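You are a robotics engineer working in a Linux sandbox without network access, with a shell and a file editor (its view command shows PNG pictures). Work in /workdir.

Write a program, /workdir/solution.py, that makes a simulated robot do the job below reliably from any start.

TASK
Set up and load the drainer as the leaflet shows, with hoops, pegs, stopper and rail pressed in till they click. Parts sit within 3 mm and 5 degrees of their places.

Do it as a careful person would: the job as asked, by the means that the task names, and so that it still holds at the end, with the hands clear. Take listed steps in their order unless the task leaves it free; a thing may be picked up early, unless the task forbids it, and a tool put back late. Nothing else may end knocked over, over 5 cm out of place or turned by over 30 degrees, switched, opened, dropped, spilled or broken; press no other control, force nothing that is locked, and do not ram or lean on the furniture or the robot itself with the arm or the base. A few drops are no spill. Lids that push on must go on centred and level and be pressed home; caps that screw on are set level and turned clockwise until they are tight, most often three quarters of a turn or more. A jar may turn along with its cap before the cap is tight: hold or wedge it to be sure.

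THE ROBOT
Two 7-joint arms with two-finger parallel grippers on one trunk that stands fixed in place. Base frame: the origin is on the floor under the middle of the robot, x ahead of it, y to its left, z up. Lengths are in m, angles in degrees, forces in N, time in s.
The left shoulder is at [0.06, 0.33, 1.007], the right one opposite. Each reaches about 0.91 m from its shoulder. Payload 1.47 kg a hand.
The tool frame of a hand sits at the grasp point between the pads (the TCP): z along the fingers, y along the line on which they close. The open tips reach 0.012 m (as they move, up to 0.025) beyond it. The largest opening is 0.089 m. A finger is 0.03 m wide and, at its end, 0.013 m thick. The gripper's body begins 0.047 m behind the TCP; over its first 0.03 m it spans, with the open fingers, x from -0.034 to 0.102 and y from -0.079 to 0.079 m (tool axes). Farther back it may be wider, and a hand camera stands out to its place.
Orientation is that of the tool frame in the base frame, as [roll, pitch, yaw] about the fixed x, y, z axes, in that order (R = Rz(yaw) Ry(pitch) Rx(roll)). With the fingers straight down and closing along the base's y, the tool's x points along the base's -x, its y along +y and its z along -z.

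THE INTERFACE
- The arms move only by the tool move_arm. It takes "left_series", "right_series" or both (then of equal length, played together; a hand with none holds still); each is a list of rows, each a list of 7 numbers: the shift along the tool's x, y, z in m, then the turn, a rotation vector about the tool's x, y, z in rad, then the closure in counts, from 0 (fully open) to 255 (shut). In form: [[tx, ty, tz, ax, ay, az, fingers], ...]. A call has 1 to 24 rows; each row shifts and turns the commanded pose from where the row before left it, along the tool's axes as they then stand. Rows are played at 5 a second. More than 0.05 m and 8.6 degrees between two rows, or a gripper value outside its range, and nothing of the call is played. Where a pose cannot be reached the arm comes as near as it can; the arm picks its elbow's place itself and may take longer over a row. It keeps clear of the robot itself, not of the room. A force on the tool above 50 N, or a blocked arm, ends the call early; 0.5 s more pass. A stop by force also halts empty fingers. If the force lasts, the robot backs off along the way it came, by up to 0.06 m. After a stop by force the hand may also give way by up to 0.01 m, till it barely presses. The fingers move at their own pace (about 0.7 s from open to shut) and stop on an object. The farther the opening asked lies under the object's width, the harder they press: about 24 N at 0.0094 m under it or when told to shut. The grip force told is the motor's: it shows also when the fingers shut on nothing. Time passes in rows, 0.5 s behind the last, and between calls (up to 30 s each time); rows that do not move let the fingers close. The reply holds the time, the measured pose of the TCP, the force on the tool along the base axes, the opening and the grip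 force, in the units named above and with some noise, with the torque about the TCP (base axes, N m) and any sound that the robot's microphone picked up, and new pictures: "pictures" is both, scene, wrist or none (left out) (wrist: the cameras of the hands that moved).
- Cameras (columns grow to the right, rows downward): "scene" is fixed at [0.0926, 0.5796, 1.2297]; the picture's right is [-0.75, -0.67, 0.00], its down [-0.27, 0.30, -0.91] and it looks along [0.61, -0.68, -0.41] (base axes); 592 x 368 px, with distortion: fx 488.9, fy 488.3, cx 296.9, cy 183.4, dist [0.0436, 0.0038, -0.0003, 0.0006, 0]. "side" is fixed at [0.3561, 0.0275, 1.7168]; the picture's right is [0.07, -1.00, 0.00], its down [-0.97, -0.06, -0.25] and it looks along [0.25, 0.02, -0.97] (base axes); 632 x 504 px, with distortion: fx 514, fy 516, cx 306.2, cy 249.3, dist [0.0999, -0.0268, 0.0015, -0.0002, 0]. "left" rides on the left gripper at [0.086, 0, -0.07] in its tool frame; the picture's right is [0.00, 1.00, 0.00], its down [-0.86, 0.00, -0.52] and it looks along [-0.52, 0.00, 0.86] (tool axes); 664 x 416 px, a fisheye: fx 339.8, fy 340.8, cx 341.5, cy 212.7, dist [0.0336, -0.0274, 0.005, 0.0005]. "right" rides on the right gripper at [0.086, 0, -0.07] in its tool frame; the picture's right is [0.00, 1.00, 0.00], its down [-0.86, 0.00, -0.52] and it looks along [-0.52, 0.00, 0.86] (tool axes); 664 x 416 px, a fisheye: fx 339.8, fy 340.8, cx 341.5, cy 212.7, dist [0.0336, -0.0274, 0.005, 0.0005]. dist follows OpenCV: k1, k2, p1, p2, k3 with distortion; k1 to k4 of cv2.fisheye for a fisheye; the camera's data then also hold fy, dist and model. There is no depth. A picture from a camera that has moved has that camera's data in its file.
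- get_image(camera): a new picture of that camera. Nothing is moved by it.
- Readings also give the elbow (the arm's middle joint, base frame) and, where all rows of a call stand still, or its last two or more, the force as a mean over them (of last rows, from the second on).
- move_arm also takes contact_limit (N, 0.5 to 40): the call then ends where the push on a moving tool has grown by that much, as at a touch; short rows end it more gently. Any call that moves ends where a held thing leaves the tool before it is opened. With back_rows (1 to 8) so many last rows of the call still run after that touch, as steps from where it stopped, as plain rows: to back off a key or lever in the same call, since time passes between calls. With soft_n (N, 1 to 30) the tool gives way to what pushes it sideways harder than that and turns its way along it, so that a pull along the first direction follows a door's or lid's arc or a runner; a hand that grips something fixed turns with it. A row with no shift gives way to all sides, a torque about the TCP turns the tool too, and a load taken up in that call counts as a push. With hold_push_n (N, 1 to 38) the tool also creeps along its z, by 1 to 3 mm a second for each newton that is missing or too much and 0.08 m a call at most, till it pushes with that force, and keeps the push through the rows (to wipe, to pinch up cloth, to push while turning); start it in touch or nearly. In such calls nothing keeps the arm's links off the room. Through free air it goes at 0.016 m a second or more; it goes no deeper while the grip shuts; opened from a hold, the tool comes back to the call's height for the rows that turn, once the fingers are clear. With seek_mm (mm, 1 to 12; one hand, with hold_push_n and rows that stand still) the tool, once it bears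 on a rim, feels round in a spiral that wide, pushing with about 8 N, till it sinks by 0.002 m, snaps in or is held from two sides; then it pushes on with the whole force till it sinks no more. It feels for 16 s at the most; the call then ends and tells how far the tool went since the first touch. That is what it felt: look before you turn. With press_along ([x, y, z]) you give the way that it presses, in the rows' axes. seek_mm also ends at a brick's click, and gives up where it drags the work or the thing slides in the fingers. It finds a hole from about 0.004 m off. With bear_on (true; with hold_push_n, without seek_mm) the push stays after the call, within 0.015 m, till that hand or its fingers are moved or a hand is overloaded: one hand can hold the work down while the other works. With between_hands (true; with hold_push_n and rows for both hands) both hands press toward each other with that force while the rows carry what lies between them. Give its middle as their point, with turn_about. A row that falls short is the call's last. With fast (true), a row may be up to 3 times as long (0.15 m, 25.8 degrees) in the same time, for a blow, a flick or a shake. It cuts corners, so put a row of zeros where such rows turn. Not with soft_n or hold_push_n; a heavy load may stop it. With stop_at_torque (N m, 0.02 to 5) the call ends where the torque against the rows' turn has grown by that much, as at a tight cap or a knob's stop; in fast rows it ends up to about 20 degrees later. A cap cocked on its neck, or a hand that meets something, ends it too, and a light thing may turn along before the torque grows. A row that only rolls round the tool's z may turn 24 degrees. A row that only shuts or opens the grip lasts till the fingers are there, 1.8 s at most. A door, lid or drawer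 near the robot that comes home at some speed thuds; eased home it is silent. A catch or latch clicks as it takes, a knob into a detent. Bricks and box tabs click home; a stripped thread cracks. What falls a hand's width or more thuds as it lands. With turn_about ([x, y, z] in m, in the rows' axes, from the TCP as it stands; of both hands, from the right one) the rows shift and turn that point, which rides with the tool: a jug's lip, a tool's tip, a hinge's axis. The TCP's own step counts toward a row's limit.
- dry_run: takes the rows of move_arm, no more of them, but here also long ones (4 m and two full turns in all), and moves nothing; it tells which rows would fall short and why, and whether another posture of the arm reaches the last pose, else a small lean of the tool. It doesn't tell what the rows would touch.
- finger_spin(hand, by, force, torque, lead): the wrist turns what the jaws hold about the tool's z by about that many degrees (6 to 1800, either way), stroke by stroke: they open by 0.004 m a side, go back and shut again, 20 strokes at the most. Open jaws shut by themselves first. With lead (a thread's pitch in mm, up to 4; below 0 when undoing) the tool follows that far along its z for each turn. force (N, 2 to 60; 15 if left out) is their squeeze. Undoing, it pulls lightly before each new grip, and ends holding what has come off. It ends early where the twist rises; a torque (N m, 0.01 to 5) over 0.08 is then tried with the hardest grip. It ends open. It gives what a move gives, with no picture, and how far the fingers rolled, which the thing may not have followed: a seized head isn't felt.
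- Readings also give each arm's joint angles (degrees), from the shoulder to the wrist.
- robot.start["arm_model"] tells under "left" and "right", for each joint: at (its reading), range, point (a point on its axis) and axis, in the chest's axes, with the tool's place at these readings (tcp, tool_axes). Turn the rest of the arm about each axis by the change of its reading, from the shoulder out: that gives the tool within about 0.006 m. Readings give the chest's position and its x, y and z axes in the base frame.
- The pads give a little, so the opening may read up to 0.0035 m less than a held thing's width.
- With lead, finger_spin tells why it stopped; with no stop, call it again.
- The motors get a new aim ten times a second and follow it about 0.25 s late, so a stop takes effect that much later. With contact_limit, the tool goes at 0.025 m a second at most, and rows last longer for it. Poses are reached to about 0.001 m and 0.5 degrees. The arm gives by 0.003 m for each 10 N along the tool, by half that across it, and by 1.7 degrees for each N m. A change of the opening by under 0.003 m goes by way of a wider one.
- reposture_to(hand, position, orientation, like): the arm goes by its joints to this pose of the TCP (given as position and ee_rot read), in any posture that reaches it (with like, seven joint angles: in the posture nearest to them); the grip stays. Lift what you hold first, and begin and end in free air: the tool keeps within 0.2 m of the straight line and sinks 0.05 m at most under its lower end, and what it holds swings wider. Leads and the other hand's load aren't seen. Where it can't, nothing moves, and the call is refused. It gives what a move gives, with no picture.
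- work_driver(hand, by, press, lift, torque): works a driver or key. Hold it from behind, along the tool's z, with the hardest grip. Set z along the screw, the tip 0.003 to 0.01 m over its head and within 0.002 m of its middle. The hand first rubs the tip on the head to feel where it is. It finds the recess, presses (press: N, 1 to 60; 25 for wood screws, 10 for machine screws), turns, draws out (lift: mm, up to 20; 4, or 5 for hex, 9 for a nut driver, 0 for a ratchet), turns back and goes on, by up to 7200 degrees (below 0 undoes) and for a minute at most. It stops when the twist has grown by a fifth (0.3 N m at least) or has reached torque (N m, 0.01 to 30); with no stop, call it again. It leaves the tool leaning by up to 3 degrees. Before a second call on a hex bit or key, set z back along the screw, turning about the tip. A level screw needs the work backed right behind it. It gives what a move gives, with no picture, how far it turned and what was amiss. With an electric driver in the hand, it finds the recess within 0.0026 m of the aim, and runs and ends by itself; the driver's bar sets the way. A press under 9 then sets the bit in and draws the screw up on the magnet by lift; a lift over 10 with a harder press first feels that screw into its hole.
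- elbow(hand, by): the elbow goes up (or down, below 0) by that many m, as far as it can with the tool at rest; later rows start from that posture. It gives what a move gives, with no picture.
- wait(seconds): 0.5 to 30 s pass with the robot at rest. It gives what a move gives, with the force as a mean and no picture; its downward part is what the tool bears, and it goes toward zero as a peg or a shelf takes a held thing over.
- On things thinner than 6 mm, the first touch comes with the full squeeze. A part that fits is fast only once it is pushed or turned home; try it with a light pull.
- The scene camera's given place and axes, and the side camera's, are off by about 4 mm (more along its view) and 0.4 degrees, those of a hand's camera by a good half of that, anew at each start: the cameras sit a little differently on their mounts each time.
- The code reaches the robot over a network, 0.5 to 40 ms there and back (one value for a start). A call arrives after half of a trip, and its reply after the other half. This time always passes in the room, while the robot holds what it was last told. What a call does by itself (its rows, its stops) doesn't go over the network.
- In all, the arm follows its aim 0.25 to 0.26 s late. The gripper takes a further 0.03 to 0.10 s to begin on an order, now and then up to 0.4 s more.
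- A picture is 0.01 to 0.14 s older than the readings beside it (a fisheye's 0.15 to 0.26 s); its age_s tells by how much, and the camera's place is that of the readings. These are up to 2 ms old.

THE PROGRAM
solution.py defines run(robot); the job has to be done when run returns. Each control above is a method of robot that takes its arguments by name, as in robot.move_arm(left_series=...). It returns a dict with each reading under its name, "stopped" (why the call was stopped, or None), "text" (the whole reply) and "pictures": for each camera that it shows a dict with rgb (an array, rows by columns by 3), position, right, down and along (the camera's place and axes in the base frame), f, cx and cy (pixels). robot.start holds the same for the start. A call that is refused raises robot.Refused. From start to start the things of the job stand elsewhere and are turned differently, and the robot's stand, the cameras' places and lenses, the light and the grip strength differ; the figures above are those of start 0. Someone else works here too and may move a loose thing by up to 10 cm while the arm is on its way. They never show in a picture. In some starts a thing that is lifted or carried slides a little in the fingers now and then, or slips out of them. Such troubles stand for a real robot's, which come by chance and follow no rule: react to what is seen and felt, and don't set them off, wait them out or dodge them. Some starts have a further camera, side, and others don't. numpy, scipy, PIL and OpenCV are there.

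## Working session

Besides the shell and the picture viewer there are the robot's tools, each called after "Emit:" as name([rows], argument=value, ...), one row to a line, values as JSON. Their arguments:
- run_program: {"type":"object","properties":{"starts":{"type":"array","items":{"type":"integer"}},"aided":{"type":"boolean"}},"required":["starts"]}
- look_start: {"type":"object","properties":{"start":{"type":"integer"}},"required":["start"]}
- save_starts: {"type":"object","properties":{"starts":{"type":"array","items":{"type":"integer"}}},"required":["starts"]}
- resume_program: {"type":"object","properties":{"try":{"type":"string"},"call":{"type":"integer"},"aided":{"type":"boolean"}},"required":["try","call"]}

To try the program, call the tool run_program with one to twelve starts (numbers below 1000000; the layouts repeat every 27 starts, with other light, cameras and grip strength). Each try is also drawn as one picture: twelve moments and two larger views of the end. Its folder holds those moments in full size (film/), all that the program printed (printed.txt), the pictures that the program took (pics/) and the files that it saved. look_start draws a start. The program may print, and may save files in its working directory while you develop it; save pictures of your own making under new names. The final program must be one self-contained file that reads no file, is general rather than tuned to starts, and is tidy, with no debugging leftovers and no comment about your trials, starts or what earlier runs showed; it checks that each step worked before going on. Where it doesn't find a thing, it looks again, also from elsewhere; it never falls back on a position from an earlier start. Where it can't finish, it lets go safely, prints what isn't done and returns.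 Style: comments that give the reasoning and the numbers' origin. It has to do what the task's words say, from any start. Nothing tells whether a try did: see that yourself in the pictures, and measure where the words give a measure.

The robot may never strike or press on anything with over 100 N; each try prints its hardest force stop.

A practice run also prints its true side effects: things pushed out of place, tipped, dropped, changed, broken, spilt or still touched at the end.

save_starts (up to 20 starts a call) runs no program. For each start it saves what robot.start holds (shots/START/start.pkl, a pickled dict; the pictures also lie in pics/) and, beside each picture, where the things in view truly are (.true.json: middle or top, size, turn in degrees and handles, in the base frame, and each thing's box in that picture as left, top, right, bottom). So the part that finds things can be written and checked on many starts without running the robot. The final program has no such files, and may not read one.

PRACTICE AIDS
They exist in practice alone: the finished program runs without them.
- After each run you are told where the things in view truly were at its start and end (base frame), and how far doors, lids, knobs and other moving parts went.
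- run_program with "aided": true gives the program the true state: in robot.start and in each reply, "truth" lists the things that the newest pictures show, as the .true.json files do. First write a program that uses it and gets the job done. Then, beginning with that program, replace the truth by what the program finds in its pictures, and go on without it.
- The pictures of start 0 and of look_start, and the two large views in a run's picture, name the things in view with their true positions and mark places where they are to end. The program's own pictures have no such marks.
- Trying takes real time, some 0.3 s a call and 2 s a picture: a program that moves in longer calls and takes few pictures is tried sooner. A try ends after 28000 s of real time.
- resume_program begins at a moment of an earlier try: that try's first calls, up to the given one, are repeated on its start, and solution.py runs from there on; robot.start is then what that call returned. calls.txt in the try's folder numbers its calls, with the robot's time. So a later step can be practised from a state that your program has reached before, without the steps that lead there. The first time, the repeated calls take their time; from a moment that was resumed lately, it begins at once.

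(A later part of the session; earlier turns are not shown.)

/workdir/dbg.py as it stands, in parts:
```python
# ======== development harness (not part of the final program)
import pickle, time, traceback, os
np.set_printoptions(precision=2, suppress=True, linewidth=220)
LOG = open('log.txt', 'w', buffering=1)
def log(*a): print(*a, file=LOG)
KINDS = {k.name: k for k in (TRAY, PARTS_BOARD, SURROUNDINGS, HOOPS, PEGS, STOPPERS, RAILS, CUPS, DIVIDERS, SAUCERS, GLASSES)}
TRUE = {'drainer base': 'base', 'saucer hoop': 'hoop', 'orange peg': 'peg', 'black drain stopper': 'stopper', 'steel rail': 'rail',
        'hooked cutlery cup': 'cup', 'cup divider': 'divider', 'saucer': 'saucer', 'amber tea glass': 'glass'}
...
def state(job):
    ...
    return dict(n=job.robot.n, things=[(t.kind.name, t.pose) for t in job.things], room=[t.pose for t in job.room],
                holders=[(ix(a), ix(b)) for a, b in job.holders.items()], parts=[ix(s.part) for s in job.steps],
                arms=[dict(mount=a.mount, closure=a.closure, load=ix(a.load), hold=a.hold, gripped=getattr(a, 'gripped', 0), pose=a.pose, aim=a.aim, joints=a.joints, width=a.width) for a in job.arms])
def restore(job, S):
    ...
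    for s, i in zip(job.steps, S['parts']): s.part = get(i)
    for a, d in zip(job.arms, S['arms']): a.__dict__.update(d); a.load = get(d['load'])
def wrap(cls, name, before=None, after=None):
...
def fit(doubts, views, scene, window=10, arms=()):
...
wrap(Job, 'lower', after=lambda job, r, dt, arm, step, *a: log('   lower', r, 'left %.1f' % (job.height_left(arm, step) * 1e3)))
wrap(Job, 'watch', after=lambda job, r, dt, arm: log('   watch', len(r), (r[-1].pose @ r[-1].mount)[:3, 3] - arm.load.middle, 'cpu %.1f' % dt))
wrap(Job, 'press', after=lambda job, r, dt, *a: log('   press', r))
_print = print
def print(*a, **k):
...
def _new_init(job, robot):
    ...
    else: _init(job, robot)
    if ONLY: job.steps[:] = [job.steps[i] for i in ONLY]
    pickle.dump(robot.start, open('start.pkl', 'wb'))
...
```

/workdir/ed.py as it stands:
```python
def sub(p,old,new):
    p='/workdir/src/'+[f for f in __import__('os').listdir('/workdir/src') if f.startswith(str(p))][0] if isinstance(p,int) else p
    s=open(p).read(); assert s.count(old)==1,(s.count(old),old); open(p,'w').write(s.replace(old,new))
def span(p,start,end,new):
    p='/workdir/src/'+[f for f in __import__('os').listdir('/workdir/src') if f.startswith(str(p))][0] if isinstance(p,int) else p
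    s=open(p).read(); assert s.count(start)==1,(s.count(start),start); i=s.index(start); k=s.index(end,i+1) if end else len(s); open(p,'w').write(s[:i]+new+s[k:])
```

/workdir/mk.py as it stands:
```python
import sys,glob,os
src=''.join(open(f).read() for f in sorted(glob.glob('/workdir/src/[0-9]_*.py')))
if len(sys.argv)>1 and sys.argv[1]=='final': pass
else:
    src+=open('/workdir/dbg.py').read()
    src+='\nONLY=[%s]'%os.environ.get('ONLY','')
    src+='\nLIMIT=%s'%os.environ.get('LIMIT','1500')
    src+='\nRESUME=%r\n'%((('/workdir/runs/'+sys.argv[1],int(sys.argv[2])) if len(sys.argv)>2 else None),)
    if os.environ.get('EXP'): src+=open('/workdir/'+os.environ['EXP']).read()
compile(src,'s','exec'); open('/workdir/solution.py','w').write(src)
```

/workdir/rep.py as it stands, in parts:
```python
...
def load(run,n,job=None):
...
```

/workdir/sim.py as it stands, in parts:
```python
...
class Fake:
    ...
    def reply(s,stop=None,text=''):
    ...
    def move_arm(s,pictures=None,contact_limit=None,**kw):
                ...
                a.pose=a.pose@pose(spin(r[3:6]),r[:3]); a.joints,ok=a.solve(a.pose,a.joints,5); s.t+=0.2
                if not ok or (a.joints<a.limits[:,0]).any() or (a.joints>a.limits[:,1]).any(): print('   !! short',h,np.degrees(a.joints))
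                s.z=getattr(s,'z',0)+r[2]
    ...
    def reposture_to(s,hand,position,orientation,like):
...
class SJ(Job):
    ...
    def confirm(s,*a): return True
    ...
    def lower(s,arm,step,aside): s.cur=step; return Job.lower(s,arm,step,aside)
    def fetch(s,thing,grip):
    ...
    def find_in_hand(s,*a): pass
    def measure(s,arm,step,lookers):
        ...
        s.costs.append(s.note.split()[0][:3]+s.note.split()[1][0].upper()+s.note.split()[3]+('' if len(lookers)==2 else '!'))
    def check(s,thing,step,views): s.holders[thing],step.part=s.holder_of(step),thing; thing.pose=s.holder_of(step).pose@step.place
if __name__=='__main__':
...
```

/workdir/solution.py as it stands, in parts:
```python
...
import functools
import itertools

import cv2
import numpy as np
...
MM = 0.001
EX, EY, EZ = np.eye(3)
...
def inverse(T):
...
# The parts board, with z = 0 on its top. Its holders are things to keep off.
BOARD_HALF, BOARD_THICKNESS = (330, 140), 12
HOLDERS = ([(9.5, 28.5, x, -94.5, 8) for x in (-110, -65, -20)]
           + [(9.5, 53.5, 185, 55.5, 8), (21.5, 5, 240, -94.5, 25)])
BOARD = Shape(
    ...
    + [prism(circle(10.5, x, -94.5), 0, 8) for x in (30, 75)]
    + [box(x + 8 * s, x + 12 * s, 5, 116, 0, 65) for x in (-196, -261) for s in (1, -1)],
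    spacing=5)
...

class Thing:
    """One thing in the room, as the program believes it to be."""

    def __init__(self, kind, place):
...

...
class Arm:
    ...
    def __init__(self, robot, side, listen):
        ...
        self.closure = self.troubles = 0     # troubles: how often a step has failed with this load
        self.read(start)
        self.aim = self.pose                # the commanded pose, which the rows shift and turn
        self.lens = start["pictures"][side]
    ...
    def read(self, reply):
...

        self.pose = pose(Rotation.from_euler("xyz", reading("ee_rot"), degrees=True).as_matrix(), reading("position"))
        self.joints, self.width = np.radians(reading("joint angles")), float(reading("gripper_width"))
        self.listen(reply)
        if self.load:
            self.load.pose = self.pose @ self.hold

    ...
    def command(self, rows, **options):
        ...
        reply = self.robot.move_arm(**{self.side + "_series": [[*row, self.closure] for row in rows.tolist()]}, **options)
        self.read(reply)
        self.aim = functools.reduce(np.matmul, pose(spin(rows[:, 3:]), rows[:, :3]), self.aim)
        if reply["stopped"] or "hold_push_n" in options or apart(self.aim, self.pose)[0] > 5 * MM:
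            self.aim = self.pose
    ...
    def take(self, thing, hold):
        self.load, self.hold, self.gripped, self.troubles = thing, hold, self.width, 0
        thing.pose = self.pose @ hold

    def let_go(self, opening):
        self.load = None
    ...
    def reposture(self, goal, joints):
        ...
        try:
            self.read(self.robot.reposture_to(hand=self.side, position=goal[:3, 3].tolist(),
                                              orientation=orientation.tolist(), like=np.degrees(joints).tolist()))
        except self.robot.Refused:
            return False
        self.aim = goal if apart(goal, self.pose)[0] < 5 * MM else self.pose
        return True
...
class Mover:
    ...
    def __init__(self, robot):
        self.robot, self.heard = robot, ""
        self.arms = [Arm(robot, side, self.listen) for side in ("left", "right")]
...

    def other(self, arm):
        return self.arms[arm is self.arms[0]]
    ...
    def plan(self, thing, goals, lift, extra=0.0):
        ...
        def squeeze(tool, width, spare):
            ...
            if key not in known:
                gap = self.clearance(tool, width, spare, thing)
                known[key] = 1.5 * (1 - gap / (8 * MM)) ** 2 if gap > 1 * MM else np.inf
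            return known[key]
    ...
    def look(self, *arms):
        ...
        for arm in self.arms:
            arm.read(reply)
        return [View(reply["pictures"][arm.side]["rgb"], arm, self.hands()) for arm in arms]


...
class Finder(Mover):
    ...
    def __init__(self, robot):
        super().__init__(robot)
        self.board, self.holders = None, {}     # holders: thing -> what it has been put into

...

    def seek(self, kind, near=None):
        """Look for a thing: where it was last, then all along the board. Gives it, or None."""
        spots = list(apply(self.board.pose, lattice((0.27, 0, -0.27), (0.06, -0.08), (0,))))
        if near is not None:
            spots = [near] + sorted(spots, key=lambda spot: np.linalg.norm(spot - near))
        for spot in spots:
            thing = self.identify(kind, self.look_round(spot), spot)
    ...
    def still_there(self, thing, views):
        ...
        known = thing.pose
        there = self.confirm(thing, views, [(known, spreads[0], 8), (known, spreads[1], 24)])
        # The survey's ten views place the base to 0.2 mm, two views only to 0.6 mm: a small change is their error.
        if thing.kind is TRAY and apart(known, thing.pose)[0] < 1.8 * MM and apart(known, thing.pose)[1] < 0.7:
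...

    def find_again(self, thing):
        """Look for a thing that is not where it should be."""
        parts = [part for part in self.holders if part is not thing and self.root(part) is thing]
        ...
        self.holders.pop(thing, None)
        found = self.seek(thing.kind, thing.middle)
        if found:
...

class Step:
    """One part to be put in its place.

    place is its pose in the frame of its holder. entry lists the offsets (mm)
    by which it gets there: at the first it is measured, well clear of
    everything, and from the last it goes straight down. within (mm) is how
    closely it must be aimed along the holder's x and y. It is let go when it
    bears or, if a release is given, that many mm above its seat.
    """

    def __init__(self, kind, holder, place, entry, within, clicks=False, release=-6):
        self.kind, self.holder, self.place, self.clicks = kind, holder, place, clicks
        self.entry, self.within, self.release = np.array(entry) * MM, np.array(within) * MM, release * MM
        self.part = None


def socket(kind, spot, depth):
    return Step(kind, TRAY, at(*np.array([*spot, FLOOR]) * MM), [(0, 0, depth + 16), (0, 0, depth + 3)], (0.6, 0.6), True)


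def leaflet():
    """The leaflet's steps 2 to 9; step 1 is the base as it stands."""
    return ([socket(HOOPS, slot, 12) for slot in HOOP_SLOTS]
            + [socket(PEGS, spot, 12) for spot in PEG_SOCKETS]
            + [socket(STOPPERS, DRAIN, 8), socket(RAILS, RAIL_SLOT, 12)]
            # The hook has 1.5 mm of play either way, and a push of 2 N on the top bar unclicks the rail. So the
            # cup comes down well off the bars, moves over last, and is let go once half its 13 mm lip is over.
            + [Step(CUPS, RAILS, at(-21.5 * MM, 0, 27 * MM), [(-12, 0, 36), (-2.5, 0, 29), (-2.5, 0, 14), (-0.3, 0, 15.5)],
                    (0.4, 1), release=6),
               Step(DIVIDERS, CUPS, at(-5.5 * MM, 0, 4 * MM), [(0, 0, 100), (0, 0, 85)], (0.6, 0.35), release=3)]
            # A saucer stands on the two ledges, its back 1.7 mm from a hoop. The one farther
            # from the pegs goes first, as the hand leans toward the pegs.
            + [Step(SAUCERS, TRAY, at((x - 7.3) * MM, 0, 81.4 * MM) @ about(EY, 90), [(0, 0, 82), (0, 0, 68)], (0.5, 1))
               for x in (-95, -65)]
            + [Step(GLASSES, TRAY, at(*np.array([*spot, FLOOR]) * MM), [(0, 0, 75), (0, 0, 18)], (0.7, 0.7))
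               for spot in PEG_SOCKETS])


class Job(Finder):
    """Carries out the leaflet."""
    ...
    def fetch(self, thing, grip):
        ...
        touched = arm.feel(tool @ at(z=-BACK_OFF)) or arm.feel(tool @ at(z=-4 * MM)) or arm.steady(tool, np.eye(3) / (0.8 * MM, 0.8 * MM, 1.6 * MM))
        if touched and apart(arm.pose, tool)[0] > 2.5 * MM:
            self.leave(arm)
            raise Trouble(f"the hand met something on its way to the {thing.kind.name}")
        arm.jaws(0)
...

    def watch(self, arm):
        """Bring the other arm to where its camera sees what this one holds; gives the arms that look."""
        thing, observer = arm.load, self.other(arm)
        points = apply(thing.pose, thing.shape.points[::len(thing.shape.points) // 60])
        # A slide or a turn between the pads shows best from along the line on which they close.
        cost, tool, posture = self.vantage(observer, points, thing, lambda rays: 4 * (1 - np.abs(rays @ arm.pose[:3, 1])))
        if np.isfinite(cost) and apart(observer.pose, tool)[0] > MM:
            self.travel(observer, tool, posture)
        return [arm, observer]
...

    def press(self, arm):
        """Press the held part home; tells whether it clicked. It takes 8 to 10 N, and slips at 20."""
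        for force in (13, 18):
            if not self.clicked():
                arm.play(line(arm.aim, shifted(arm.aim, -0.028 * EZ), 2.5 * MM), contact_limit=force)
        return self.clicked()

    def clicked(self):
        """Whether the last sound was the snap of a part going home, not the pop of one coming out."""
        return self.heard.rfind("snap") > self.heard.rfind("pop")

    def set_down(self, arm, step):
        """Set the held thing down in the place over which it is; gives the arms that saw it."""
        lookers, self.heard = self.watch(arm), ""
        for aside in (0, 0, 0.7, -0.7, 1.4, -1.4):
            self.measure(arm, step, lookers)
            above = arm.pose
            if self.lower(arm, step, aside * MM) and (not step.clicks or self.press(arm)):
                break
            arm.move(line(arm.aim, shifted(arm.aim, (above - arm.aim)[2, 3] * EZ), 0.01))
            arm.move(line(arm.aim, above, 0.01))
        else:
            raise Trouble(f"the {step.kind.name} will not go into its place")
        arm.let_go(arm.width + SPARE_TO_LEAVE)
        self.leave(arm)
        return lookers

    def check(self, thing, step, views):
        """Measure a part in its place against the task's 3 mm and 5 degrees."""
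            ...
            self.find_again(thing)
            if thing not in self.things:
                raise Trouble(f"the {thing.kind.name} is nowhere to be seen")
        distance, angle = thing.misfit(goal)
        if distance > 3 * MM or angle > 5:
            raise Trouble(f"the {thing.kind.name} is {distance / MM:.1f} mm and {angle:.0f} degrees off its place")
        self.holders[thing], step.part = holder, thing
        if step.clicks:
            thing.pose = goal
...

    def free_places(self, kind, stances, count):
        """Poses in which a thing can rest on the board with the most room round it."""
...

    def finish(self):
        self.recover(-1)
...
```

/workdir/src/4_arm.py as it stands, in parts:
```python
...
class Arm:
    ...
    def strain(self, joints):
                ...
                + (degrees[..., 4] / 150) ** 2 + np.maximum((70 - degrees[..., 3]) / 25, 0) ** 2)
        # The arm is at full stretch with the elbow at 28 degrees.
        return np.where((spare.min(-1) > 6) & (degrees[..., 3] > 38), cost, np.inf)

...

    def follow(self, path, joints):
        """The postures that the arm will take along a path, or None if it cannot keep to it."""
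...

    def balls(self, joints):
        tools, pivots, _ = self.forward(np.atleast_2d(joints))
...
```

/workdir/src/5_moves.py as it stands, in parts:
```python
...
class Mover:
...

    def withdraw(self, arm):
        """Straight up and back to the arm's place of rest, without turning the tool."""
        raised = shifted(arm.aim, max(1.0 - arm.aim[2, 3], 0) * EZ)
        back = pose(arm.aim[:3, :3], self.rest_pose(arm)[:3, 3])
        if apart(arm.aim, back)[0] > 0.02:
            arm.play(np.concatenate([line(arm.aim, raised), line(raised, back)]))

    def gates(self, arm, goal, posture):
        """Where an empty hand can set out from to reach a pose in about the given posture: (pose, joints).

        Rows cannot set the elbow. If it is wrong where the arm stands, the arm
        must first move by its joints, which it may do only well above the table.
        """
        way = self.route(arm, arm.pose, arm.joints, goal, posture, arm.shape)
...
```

```bash
cd /workdir; cat > e1.py <<'EOF'
from ed import *
sub(2,"[(9.5, 53.5, 185, 55.5, 8), (21.5, 5, 240, -94.5, 25)])","[(9.5, 53.5, 185, 55, 8), (22, 5.2, 240, -85, 25)])")
sub(2,"box(x + 8 * s, x + 12 * s, 5, 116, 0, 65) for x in (-196, -261)","box(x + 8 * s, x + 12 * s, 2, 118, 0, 65) for x in SAUCER_RACKS")
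sub(2,"BOARD_HALF, BOARD_THICKNESS = (330, 140), 12\n","BOARD_HALF, BOARD_THICKNESS = (330, 140), 12\nSAUCER_RACKS = (-196, -261)\n")
sub(1,"import itertools\n","import itertools\nimport re\n")
# arm: sounds
sub(4,"        self.read(start)\n        self.aim = self.pose ","        self.pose = None\n        self.read(start)\n        self.aim = self.pose ")
sub(4,'''        self.pose = pose(Rotation.from_euler("xyz", reading("ee_rot"), degrees=True).as_matrix(), reading("position"))
''','''        now = pose(Rotation.from_euler("xyz", reading("ee_rot"), degrees=True).as_matrix(), reading("position"))
        self.trail, self.pose = np.array([now if self.pose is None else self.pose, now]), now
''')
sub(4,"        self.listen(reply)\n        if self.load:\n            self.load.pose","        if self.load:\n            self.load.pose")
sub(4,"        self.read(reply)\n        self.aim = functools","        self.read(reply)\n        self.listen(reply)\n        self.aim = functools")
sub(4,'''            self.read(self.robot.reposture_to(hand=self.side, position=goal[:3, 3].tolist(),
                                              orientation=orientation.tolist(), like=np.degrees(joints).tolist()))
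        except self.robot.Refused:
            return False
''','''            reply = self.robot.reposture_to(hand=self.side, position=goal[:3, 3].tolist(),
                                            orientation=orientation.tolist(), like=np.degrees(joints).tolist())
        except self.robot.Refused:
            return False
        self.read(reply)
        self.listen(reply)
''')
sub(5,"            arm.read(reply)\n","            arm.read(reply)\n        self.listen(reply)\n")
span(5,'        self.robot, self.heard = robot, ""','    def other(self','''        self.robot, self.board = robot, None
        self.arms = [Arm(robot, side, self.listen) for side in ("left", "right")]
        self.things, self.room = [], []
        self.fast, self.shaken = set(), set()   # parts that have clicked, and that may have come loose again
        self.blocked = []                       # grips on the way to which the hand met something

    def listen(self, reply):
        """A snap is the held part going home, a pop some part coming loose."""
        heard = " ".join(text for text in reply["text"].splitlines() if text.startswith("heard"))
        for sound in re.findall("snap|pop", heard):
            parts = self.suspects() if sound == "pop" else {arm.load for arm in self.arms}
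            if sound == "snap":
                self.fast |= {part for part in parts if part and part.kind in CLICKING}
                self.shaken -= parts
            elif not parts & self.shaken:       # a suspect that was fast after all pops as it is gripped
                self.fast -= parts
                self.shaken |= parts

    def suspects(self):
        """The clicked parts that a hand may just have pushed, itself or through loose things; else the nearest."""
        clicked, found = self.fast | self.shaken, set()
        others = [thing for thing in self.things if thing.kind not in (TRAY, PARTS_BOARD)]
        pushers = [(arm.shape, arm.trail) for arm in self.arms]
        for shape, places in pushers:
            for thing in [t for t in others if gaps(shape, places, [t], 6 * MM).min() < 6 * MM]:
                others.remove(thing)
                if thing in clicked:
                    found.add(thing)
                else:
                    pushers.append((thing.shape, thing.pose[None]))
        return found or set(sorted(clicked, key=lambda part: min(
            gaps(shape, places, [part], 1.0).min() for shape, places in pushers))[:1])

''')
sub(2,"\n\nclass Thing:","CLICKING = (HOOPS, PEGS, STOPPERS, RAILS)\n\n\nclass Thing:")
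sub(5,'''                gap = self.clearance(tool, width, spare, thing)
''','''                tried = any(apart(tool, other)[0] < 0.01 and abs(tool[:3, 1] @ other[:3, 1]) > 0.93 for other in self.blocked)
                gap = 0 if tried else self.clearance(tool, width, spare, thing)
''')
sub(6,"        self.board, self.holders = None, {}     # holders: thing -> what it has been put into","        self.holders = {}       # thing -> what it has been put into")
sub(6,'''        if touched and apart(arm.pose, tool)[0] > 2.5 * MM:
''','''        if touched and apart(arm.pose, tool)[0] > 2.5 * MM:
            self.blocked.append(tool)
''')
sub(6,'''        there = self.confirm(thing, views, [(known, spreads[0], 8), (known, spreads[1], 24)])
''','''        guesses = [(known, spreads[0], 8), (known, spreads[1], 24)]
        if thing in self.shaken:        # unclicked, it can lean by 7 degrees in its socket
            plumb = pose(spin(swing(known[:3, 2], EZ)) @ known[:3, :3], known[:3, 3])
            guesses += [(plumb @ about(EY, lean), doubt(1, 2), 12) for lean in (-7, 0, 7)]
        there = self.confirm(thing, views, guesses)
''')
span(6,'class Step:','class Job(Finder):','''class Step:
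    """One part to be put in its place.

    place is its pose in the frame of its holder. entry lists the offsets (mm)
    by which it gets there: at the first it is measured, well clear of
    everything, and from the last it goes straight down. within (mm) is how
    closely it must be aimed along the holder's x and y. It is let go when it
    bears or, if a release is given, that many mm above its seat.
    """

    def __init__(self, kind, holder, place, entry, within, release=-6):
        self.kind, self.holder, self.place, self.clicks = kind, holder, place, kind in CLICKING
        self.entry, self.within, self.release = np.array(entry) * MM, np.array(within) * MM, release * MM
        self.part, self.failures = None, 0


def socket(kind, spot, depth):
    return Step(kind, TRAY, at(*np.array([*spot, FLOOR]) * MM), [(0, 0, depth + 16), (0, 0, depth + 3)], (0.6, 0.6))


def leaflet():
    """The leaflet's steps 2 to 9; step 1 is the base as it stands."""
    return ([socket(HOOPS, slot, 12) for slot in HOOP_SLOTS]
            + [socket(PEGS, spot, 12) for spot in PEG_SOCKETS]
            + [socket(STOPPERS, DRAIN, 8), socket(RAILS, RAIL_SLOT, 12)]
            # The hook has 1.5 mm of play either way, and the least sideways push on the top bar unclicks the
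            # rail. So the cup comes down well off the bars and moves over last, with its 13 mm lip just above.
            + [Step(CUPS, RAILS, at(-21.5 * MM, 0, 27 * MM), [(-12, 0, 36), (-2.5, 0, 29), (-2.5, 0, 17), (0, 0, 16)], (0.35, 1)),
               # The divider must not bear on the cup's floor, for that pries at the rail.
               Step(DIVIDERS, CUPS, at(-5.5 * MM, 0, 4 * MM), [(0, 0, 100), (0, 0, 85)], (0.6, 0.3), release=3)]
            # A saucer stands on the two ledges, its back 1.7 mm from a hoop. The one farther
            # from the pegs goes first, as the hand leans toward the pegs.
            + [Step(SAUCERS, TRAY, at((x - 7.3) * MM, 0, 81.4 * MM) @ about(EY, 90), [(0, 0, 82), (0, 0, 68)], (0.5, 1))
               for x in (-95, -65)]
            + [Step(GLASSES, TRAY, at(*np.array([*spot, FLOOR]) * MM), [(0, 0, 75), (0, 0, 18)], (0.7, 0.7))
               for spot in PEG_SOCKETS])


''')
span(6,'    def press(self','    def check(self','''    def press(self, arm):
        """Press the held part home; tells whether it clicked. It takes 8 to 10 N, and slips at 20."""
        for force in (13, 18):
            if arm.load not in self.fast:
                arm.play(line(arm.aim, shifted(arm.aim, -0.028 * EZ), 2.5 * MM), contact_limit=force)
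        return arm.load in self.fast

    def set_down(self, arm, step):
        """Set the held thing down in the place over which it is; gives the arms that saw it."""
        lookers = self.watch(arm, self.goal_of(step)[1][:, np.argmin(step.within)] * (not step.clicks))
        for aside in (0, 0, 0.7, -0.7, 1.4, -1.4):
            self.measure(arm, step, lookers)
            above = arm.pose
            if self.lower(arm, step, aside * MM) and (self.press(arm) if step.clicks else not self.shaken):
                break
            arm.move(line(arm.aim, shifted(arm.aim, (above - arm.aim)[2, 3] * EZ), 0.01))
            arm.move(line(arm.aim, above, 0.01))
            if self.shaken and not step.clicks:
                raise Trouble(f"the {step.kind.name} has unclicked a part")
        else:
            raise Trouble(f"the {step.kind.name} will not go into its place")
        self.holders[arm.load] = self.holder_of(step)
        arm.let_go(arm.width + SPARE_TO_LEAVE)
        self.leave(arm)
        return lookers

''')
sub(6,'''    def watch(self, arm):
        """Bring the other arm to where its camera sees what this one holds; gives the arms that look."""''','''    def watch(self, arm, tight=np.zeros(3)):
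        """Bring the other arm to where its camera sees what this one holds; gives the arms that look.

        A slide or a turn between the pads shows best from along the line on which
        they close, and a holder that can move from across the way of the tight fit.
        """''')
sub(6,'''        # A slide or a turn between the pads shows best from along the line on which they close.
        cost, tool, posture = self.vantage(observer, points, thing, lambda rays: 4 * (1 - np.abs(rays @ arm.pose[:3, 1])))
''','''        cost, tool, posture = self.vantage(observer, points, thing,
                                           lambda rays: 4 * (1 - np.abs(rays @ arm.pose[:3, 1])) + 4 * (rays @ tight) ** 2)
''')
sub(6,"lookers = self.watch(arm, self.goal_of(step)[1][:, np.argmin(step.within)] * (not step.clicks))","lookers = self.watch(arm, self.goal_of(step)[1][:, 1] * (step.holder is CUPS))")
sub(6,'''        self.holders[thing], step.part = holder, thing
        if step.clicks:''','''        step.part = thing
        if step.clicks:''')
sub(6,'''            if thing not in self.things:
                raise Trouble(f"the {thing.kind.name} is nowhere to be seen")
        distance''','''            raise Trouble(f"the {thing.kind.name} is not where it was put")
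        distance''')
span(6,'    def free_places','    def finish','''    def free_places(self, thing, count):
        """Poses in which a thing can rest on the board with the most room round it. A saucer needs its rack."""
        if thing.kind is SAUCERS:
            racks = self.board.pose @ pose(place=lattice(SAUCER_RACKS, (60,), (0,)) * MM) @ SAUCERS.stances[0]
            return np.array([rack @ twin for rack in racks for twin in SAUCERS.twins if not any(
                t is not thing and np.linalg.norm(t.middle - apply(rack, SAUCER.middle)) < 0.03 for t in self.things)])
        spots = self.board.pose @ pose(place=lattice(np.arange(-0.26, 0.27, 0.02), np.arange(-0.08, 0.03, 0.02), (0,)))
        points = np.vstack([apply(t.pose, t.shape.points) for t in self.things if t is not thing])
        points = points[points[:, 2] > self.board.pose[2, 3] + 3 * MM]
        room = np.array([np.linalg.norm(points[:, :2] - spot[:2, 3], axis=1).min() for spot in spots])
        places = []
        for _ in range(count):
            spot = spots[np.argmax(room)]
            room[apart(spots, spot)[0] < 0.08] = 0
            stances = thing.kind.stances[:1 if thing.kind in (CUPS, GLASSES) else 2]
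            places += [spot @ about(EZ, heading) @ stance for stance in stances for heading in range(0, 360, 30)]
        places, others = np.array(places), [t for t in self.obstacles(thing)]
        return places[gaps(thing.shape, shifted(places, 5 * MM * EZ), others, 4 * MM) >= 4 * MM]

    def pick_up(self, step):
        """Take the part for a step in a grip that will do for its place; gives the arm, if it holds it."""
        goal, axes = self.goal_of(step)
        loose = [t for t in self.all_of(step.kind) if all(t is not s.part for s in self.steps)] or [self.seek(step.kind)]
        if not loose[0]:
            raise Trouble(f"no {step.kind.name} is to be seen")
        loose = [t for t in loose if t.misfit(goal)[0] < 0.02] or loose     # one that is there already goes first
        plans = {thing: self.plan(thing, goal @ step.kind.twins, axes @ step.entry[0]) for thing in loose}
        plans = {thing: grip for thing, grip in plans.items() if grip}
        if not plans:
            return self.turn_round(loose[0], step)
        thing = min(plans, key=lambda t: plans[t].cost)
        self.fetch(thing, plans[thing])
        return plans[thing].arm

    def in_the_way(self, step):
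        """What later steps have put on or against the place of this one, in their order."""
        later = dict.fromkeys(s.kind for s in self.steps[self.steps.index(step):] if not (s.clicks or s.kind is step.kind))
        pile = [Thing(step.kind, self.goal_of(step)[0])]
        for thing in [t for kind in later for t in self.all_of(kind) if t in self.holders]:
            if gaps(thing.shape, thing.pose[None], pile, 0.012)[0] < 0.012:
                pile.append(thing)
        return pile[1:]

    def take_away(self, thing):
        """Take a loaded part off the drainer again. An unclicked part leans under it, so both are found anew."""
        views = self.look_round(thing.middle, 2)
        for part in [*self.shaken, *(t for t in self.all_of(CUPS) if t in self.holders), thing]:
            self.still_there(part, views)
        self.move_aside(thing, self.free_places(thing, 3))

    def do(self, step):
        """One try at a step."""
        arm, pile = next((arm for arm in self.arms if arm.load), None), self.in_the_way(step)
        if arm and (pile or arm.load.kind is not step.kind):
            return self.lay_down(arm, self.free_places(arm.load, 3))
        if pile:
            return self.take_away(pile[-1])
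        arm = arm or self.pick_up(step)
        if not arm:
            return
        thing, (goal, axes) = arm.load, self.goal_of(step)
        self.carry(arm, goal @ step.kind.twins, axes @ step.entry[0])
        lookers = self.set_down(arm, step)
        views = self.look(*lookers)
        if thing in self.shaken or self.shaken and not step.clicks:
            raise Trouble("a part came unclicked as the fingers opened")
        self.check(thing, step, views)

    def turn_round(self, thing, step):
        """No single grip serves both ends: lay the thing down so that one does."""
        goal, axes = self.goal_of(step)
        places, lies, extra = self.free_places(thing, 2), thing.pose, []
        for thing.pose in places:
            onward = self.plan(thing, goal @ step.kind.twins, axes @ step.entry[0])
            extra.append(onward.cost if onward else np.inf)
        thing.pose, extra = lies, np.array(extra)
        good = extra < extra.min(initial=np.inf) + 2
        self.move_aside(thing, places[good], extra[good])

    def move_aside(self, thing, places, extra=0.0):
        grip = len(places) and self.plan(thing, places, self.lift_for(thing), extra)
        if not grip:
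            raise Trouble(f"no grip on the {thing.kind.name} is within reach")
        self.fetch(thing, grip)
        self.lay_down(grip.arm, places)

    def lift_for(self, thing):
        """How far above the board a carry ends; a saucer must clear its 65 mm rack."""
        return (0.085 if thing.kind is SAUCERS else 0.025) * EZ

    def lay_down(self, arm, places):
        """Put the held thing on the board, in the easiest of the places."""
        thing, lift = arm.load, self.lift_for(arm.load)
        place = self.carry(arm, places, lift)
        self.find_in_hand(arm, self.look(*self.watch(arm)))
        final = thing.twin_of(place) @ inverse(arm.hold)
        arm.steady(shifted(final, lift - 0.012 * EZ), np.eye(3) / (0.6 * MM, 0.6 * MM, 2 * MM))
        arm.feel(shifted(final, 6 * MM * EZ)) or arm.play(line(arm.aim, shifted(final, -0.01 * EZ), 1.5 * MM), contact_limit=2.5)
        arm.let_go(arm.width + SPARE_TO_LEAVE)
        self.leave(arm)

    def recover(self, patience):
        """Find what a hand has lost, and lay down what it has held through more troubles than patience."""
        for arm in self.arms:
            thing = arm.load
            if thing and arm.has_lost_it():
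                arm.let_go(arm.width)
                arm.play(line(arm.aim, shifted(arm.aim, 0.05 * EZ)))
                self.find_again(thing, arm.taken_from)
            elif thing and arm.troubles > patience:
                self.lay_down(arm, self.free_places(thing, 3))

    def next_step(self):
        """The first step whose part is not, or no longer, in its place."""
        for step in self.steps:
            if step.part in self.shaken or step.part not in self.holders:
                step.part = None
        return next((step for step in self.steps if not step.part), None)

    def work(self):
        self.survey()
        for _ in range(6 * len(self.steps)):
            step = self.next_step()
            if not step or step.failures > 7:
                return
            try:
                self.recover(1)
                self.do(step)
            except Trouble as trouble:
                print(f"{step.kind.name}: {trouble}")
                step.failures += 1
                for arm in self.arms:
                    arm.troubles += 1

''')
sub(4,"        self.load, self.hold, self.gripped, self.troubles = thing, hold, self.width, 0\n        thing.pose = self.pose @ hold\n","        self.load, self.hold, self.gripped, self.troubles = thing, hold, self.width, 0\n        thing.pose = self.pose @ hold\n        self.taken_from = thing.middle\n")
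sub(6,'''    def seek(self, kind, near=None):
        """Look for a thing: where it was last, then all along the board. Gives it, or None."""
        spots = list(apply(self.board.pose, lattice((0.27, 0, -0.27), (0.06, -0.08), (0,))))
        if near is not None:
            spots = [near] + sorted(spots, key=lambda spot: np.linalg.norm(spot - near))
        for spot in spots:''','''    def seek(self, kind, *likely):
        """Look for a thing: at the likely spots, then all along the board. Gives it, or None."""
        spots = apply(self.board.pose, lattice((0.27, 0, -0.27), (0.06, -0.08), (0,)))
        for spot in [*likely, *sorted(spots, key=lambda spot: sum(np.linalg.norm(spot - near) for near in likely))]:''')
sub(6,'''    def find_again(self, thing):
        """Look for a thing that is not where it should be."""''','''    def find_again(self, thing, *likely):
        """Look for a thing that is not where it should be."""''')
sub(6,"found = self.seek(thing.kind, thing.middle)","found = self.seek(thing.kind, thing.middle, *likely)")
sub('dbg.py',"parts=[ix(s.part) for s in job.steps],","parts=[ix(s.part) for s in job.steps], fast=[ix(t) for t in job.fast], shaken=[ix(t) for t in job.shaken],")
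sub('dbg.py',"    for a, d in zip(job.arms, S['arms']): a.__dict__.update(d)","    job.fast = {get(i) for i in S.get('fast', [i for i in S['parts'] if i is not None and get(i).kind in CLICKING])}; job.shaken = {get(i) for i in S.get('shaken', [])}\n    for a, d in zip(job.arms, S['arms']): a.__dict__.update(d)")
sub('dbg.py',"after=lambda job, r, dt, arm: log('   watch'","after=lambda job, r, dt, arm, *a: log('   watch'")
sub('dbg.py',"    if ONLY: job.steps[:] = [job.steps[i] for i in ONLY]","""    only = ONLY
    if PER: only = PER[min(PER, key=lambda k: np.abs(np.array(k) - robot.start['left_position']).sum())]
    if only: job.steps[:] = [job.steps[i] for i in only]""")
sub('dbg.py',"wrap(Job, 'press',","wrap(Mover, 'suspects', after=lambda job, r, dt: log('   suspects', [(t.kind.name, (t.middle * 1e3).round()) for t in r]))\nwrap(Mover, 'plan', after=lambda job, r, dt, t, *a: dt > 4 and log('   plan', t.kind.name, r and round(r.cost, 1), 'cpu %.0f' % dt))\nwrap(Job, 'press',")
sub('mk.py',"    src+='\\nLIMIT","""    import pickle
    per={tuple(pickle.load(open('/workdir/shots/%s/start.pkl'%p.split(':')[0],'rb'))['left_position']):eval('[%s]'%p.split(':')[1]) for p in os.environ.get('PER','').split()}
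    src+='\\nPER=%r'%per
    src+='\\nLIMIT""")
sub('sim.py',"def check(s,thing,step,views): s.holders[thing],step.part=s.holder_of(step),thing;","def check(s,thing,step,views): step.part=thing;")
EOF
python3 e1.py; export OMP_NUM_THREADS=1 OPENBLAS_NUM_THREADS=1; timeout 400 python3 -u sim.py 10 14;  PER="2:0,1,2,3,9,10,11 7:0,1,2,3,9,10,11 5:6,7,8 10:6,7,8 14:6,7,8 12:6,7,8 15:6,7,8 16:0,1,2,3,9,10,11" LIMIT=650 python3 mk.py; tail -5 solution.py
```

```text
   !! short right [ 22.22  63.98  -4.33  14.78  24.34 103.21 -94.29]
   !! short right [ 19.05  73.32  -4.16  -4.55  25.77 113.5  -92.33]
   !! short right [ 15.98  79.92  -3.15 -18.92  26.54 121.45 -91.16]
   !! short right [ 13.15  84.14  -2.12 -29.02  27.18 127.76 -90.86]
   !! short right [ 10.36  87.16  -1.05 -36.99  27.8  133.35 -91.09]
   !! short right [  7.51  89.36   0.04 -43.54  28.4  138.49 -91.72]
   !! short right [  4.55  90.93   1.16 -49.    28.99 143.31 -92.72]
   !! short right [  1.42  91.96   2.28 -53.55  29.57 147.88 -94.1 ]
   !! short right [ -1.92  92.54   3.36 -57.27  30.13 152.19 -95.85]
   !! short right [ -5.53  92.73   4.35 -60.23  30.67 156.24 -98.02]
   !! short right [  -9.46   92.59    5.18  -62.47   31.18  159.98 -100.64]
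   !! short right [ -13.76   92.17    5.77  -64.01   31.67  163.35 -103.74]
   !! short right [ -18.47   91.54    6.02  -64.88   32.15  166.28 -107.37]
   !! short right [ -23.61   90.73    5.84  -65.09   32.66  168.68 -111.56]
cup: there is no way to carry the cup
cup: there is no way to carry the cup
   !! short right [-143.4    69.15  133.86  182.47   30.74  -38.92  -66.33]
10 done 13 t 585 rep 19 cpu 74 arms 0.019 hooL0.1 hooL0.6 hooL0.7 pegL0.2 pegL0.1 stoR1.7 raiR0.1 cupR1.6 divR4.8 sauL0.1 sauL0.2 glaL1.1 glaL0.4
14 done 13 t 553 rep 17 cpu 93 arms 0.016 hooL0.1 hooL0.6 hooL0.7 pegL0.2 pegL0.1 stoR1.0 raiR0.1 cupR1.9 divR5.4 sauL0.1 sauL0.2 glaL1.1 glaL0.4

ONLY=[]
PER={(0.342, 0.6145, 1.0258): [0, 1, 2, 3, 9, 10, 11], (0.4381, 0.149, 1.0323): [0, 1, 2, 3, 9, 10, 11], (0.3818, 0.0872, 1.0663): [6, 7, 8], (0.473, 0.2579, 1.0086): [6, 7, 8], (0.3847, 0.257, 1.0957): [6, 7, 8], (0.4197, 0.1953, 1.0116): [6, 7, 8], (0.4784, 0.2377, 1.0136): [6, 7, 8], (0.376, 0.1088, 1.08): [0, 1, 2, 3, 9, 10, 11]}
LIMIT=650
RESUME=None
```

```bash
cd /workdir; python3 - <<'EOF'
from ed import *
sub('sim.py',"print('   !! short',h,np.degrees(a.joints))","print('   !! short',h,np.degrees(a.joints).round(),a.pose[:3,3],a.pose[:3,2],[f.name for f in __import__('traceback').extract_stack()][3:-2])")
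EOF
export OMP_NUM_THREADS=1 OPENBLAS_NUM_THREADS=1; timeout 400 python3 -u sim.py 10 | cut -c1-260 | sed -n '5,12p;19,30p'
```

```text
   peg left cost 0.1 w14+12 tool z[ 0. -0. -1.] x[0.5  0.87 0.  ] q[ 40  29 -13 104   8  49  82] -> z [ 0. -0. -1.] x [0.5  0.87 0.  ] [ 31  44 -14  75  11  63  76] obs 2 [-0.1  -0.17  0.23] 0.00 t243 rep 13
   stopper right cost 1.7 w18+12 tool z[ 0.02  0.34 -0.94] x[0.05 0.94 0.34] q[  25   24  -17  116   41   43 -109] -> z [-0.17  0.3  -0.94] x [-0.47  0.81  0.34] [  29   56   -9   58   29   71 -107] obs 2 [-0.05  0.28  0.1 ] 0.32 t280 rep 14
   !! short right [ 22.  64.  -4.  15.  24. 103. -94.] [0.66 0.01 1.  ] [-0.17  0.3  -0.94] ['pick_up', 'fetch', 'fetch', 'travel', 'withdraw', 'play', '<genexpr>']
   !! short right [ 19.  73.  -4.  -5.  26. 113. -92.] [ 0.64 -0.03  1.  ] [-0.17  0.3  -0.94] ['pick_up', 'fetch', 'fetch', 'travel', 'withdraw', 'play', '<genexpr>']
   !! short right [ 16.  80.  -3. -19.  27. 121. -91.] [ 0.62 -0.06  1.01] [-0.17  0.3  -0.94] ['pick_up', 'fetch', 'fetch', 'travel', 'withdraw', 'play', '<genexpr>']
   !! short right [ 13.  84.  -2. -29.  27. 128. -91.] [ 0.6  -0.09  1.01] [-0.17  0.3  -0.94] ['pick_up', 'fetch', 'fetch', 'travel', 'withdraw', 'play', '<genexpr>']
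   !! short right [ 10.  87.  -1. -37.  28. 133. -91.] [ 0.58 -0.12  1.02] [-0.17  0.3  -0.94] ['pick_up', 'fetch', 'fetch', 'travel', 'withdraw', 'play', '<genexpr>']
   !! short right [  8.  89.   0. -44.  28. 138. -92.] [ 0.57 -0.16  1.02] [-0.17  0.3  -0.94] ['pick_up', 'fetch', 'fetch', 'travel', 'withdraw', 'play', '<genexpr>']
   !! short right [ -18.   92.    6.  -65.   32.  166. -107.] [ 0.44 -0.39  1.05] [-0.17  0.3  -0.94] ['pick_up', 'fetch', 'fetch', 'travel', 'withdraw', 'play', '<genexpr>']
   !! short right [ -24.   91.    6.  -65.   33.  169. -112.] [ 0.42 -0.42  1.05] [-0.17  0.3  -0.94] ['pick_up', 'fetch', 'fetch', 'travel', 'withdraw', 'play', '<genexpr>']
   rail right cost 0.1 w5+12 tool z[ 0.34 -0.   -0.94] x[ 0.94 -0.    0.34] q[ 24  35  -3  89 -10  38  29] -> z [ 0.34 -0.   -0.94] x [ 0.94 -0.    0.34] [ 29  41  -2  75 -10  47  34] obs 2 [-0.05  0.28  0.1 ] 0.93 t312 rep 15
cup: there is no way to carry the cup
cup: there is no way to carry the cup
   cup right cost 1.6 w57+12 tool z[-0.17  0.3  -0.94] x[-0.47  0.81  0.34] q[ -10   44   27   77    1   69 -109] -> z [ 0.34 -0.   -0.94] x [ 0.94 -0.    0.34] [ 31  45  -1  67 -12  51  36] obs 2 [0.05 0.28 0.11] 0.92 t379 rep 15
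   divider right cost 4.8 w27+12 tool z[ 0.06 -0.11 -0.99] x[-0.48  0.87 -0.12] q[ 17  36  19  99 -24  50 -70] -> z [ 0.98 -0.   -0.17] x [ 0.17 -0.    0.98] [ 13  59  52  85  42 -73 -62] obs 2 [0.05 0.28 0.03] 0.98 t411 rep 15
   !! short right [-143.   69.  134.  182.   31.  -39.  -66.] [ 0.42 -0.42  1.05] [ 0.98 -0.   -0.17] ['carry', 'follow_route', 'make_way', 'park', 'withdraw', 'play', '<genexpr>']
   saucer left cost 0.1 w5+12 tool z[ 0.25  0.29 -0.93] x[0.97 0.   0.26] q[ 12  30  -3  95 -24  46  27] -> z [ 0.25  0.3  -0.92] x [0.97 0.   0.26] [ 20  28   0  82 -24  64  32] obs 2 [ 0.06 -0.35  0.13] 0.80 t457 rep 17
   saucer left cost 0.2 w5+12 tool z[ 0.25  0.29 -0.93] x[0.97 0.   0.26] q[  6  28  -5  97 -23  43  20] -> z [ 0.25  0.3  -0.92] x [0.97 0.   0.26] [ 22  30   1  78 -24  67  34] obs 2 [ 0.06 -0.32  0.13] 0.78 t484 rep 17
   glass left cost 1.1 w49+12 tool z[-0.   -0.34 -0.94] x[ 0.   -0.94  0.34] q[ -20   19   18  117   19   48 -106] -> z [ 0.09 -0.33 -0.94] x [ 0.24 -0.91  0.34] [  4  47  18  63   5  61 -62] obs 2 [-0.28 -0.    0.11] 0.90 t525 rep 18
   glass left cost 0.4 w49+12 tool z[ 0.  0. -1.] x[-0.26 -0.97 -0.  ] q[ -18   18   14  117   -6   46 -106] -> z [-0.  0. -1.] x [-0.71 -0.71  0.  ] [   7   42   24   69  -17   72 -105] obs 2 [ 0.05 -0.28  0.11] 0.77 t565 rep 19
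```

```bash
cd /workdir; cat > e1.py <<'EOF'
from ed import *
sub(4,'''        # The arm is at full stretch with the elbow at 28 degrees.
        return np.where((spare.min(-1) > 6) & (degrees[..., 3] > 38), cost, np.inf)''','''        # The arm is at full stretch with the elbow at 28 degrees. Plans are made with
        # an empty hand and keep a reserve, which may be used up once the load is taken.
        reserve = 0 if self.load else 4
        return np.where((spare.min(-1) > 3 + reserve) & (degrees[..., 3] > 34 + reserve), cost, np.inf)''')
span(4,'    def follow(self','    def balls','''    def track(self, path, joints):
        """The postures that the arm will take along a path, as far as it can keep to it."""
        track = []
        for goal in path:
            joints, reached = self.solve(goal, joints, 4)
            # The robot slows down for a joint that has far to go; 25 to 30 degrees in a row is a wrist flip.
            flips = track and np.degrees(np.abs(joints - track[-1])).max() > (30 if self.load else 25)
            if not reached or flips or np.isinf(self.strain(joints)):
                break
            track.append(joints)
        return np.array(track)

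    def follow(self, path, joints):
        """The postures along a path, or None if the arm cannot keep to all of it."""
        track = self.track(path, joints)
        return track if len(track) == len(path) else None

''')
span(5,'    def withdraw(self','    def gates','''    def withdraw(self, arm):
        """Up and back toward the arm's place of rest, as far as it gets without turning the tool."""
        back, ways = pose(arm.aim[:3, :3], self.rest_pose(arm)[:3, 3]), []
        for height in (1.0, 0.97, 0.94, 0.91, 0.88):
            raised = shifted(arm.aim, max(height - arm.aim[2, 3], 0) * EZ)
            if not ways or gaps(arm.shape, line(raised, back), self.obstacles(), 0.02).min() >= 0.02:
                path = np.concatenate([line(arm.aim, raised), [raised], line(raised, back)])
                ways.append([arm.aim, *path[:len(arm.track(path, arm.joints))]])
        way = min(ways, key=lambda way: round(apart(way[-1], back)[0], 2))
        if apart(arm.aim, way[-1])[0] > 0.02:
            arm.play(np.array(way[1:]))

''')
EOF
python3 e1.py; export OMP_NUM_THREADS=1 OPENBLAS_NUM_THREADS=1; PER="2:0,1,2,3,9,10,11 7:0,1,2,3,9,10,11 5:6,7,8 10:6,7,8 14:6,7,8 12:6,7,8 15:6,7,8 16:0,1,2,3,9,10,11" LIMIT=650 python3 mk.py;  timeout 400 python3 -u sim.py 10 10 | cut -c1-260 | head -20; (timeout 3500 python3 -u sim.py $(seq 1 26) > simall.txt 2>&1 &)
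```

```text
cup: there is no way to carry the cup
cup: there is no way to carry the cup
10 done 13 t 587 rep 19 cpu 92 arms 0.019 hooL0.1 hooL0.6 hooL0.7 pegL0.2 pegL0.1 stoR1.7 raiR0.1 cupR1.6 divR4.8 sauL0.1 sauL0.2 glaL1.1 glaL0.4
cup: there is no way to carry the cup
cup: there is no way to carry the cup
10 done 13 t 587 rep 19 cpu 96 arms 0.019 hooL0.1 hooL0.6 hooL0.7 pegL0.2 pegL0.1 stoR1.7 raiR0.1 cupR1.6 divR4.8 sauL0.1 sauL0.2 glaL1.1 glaL0.4
```

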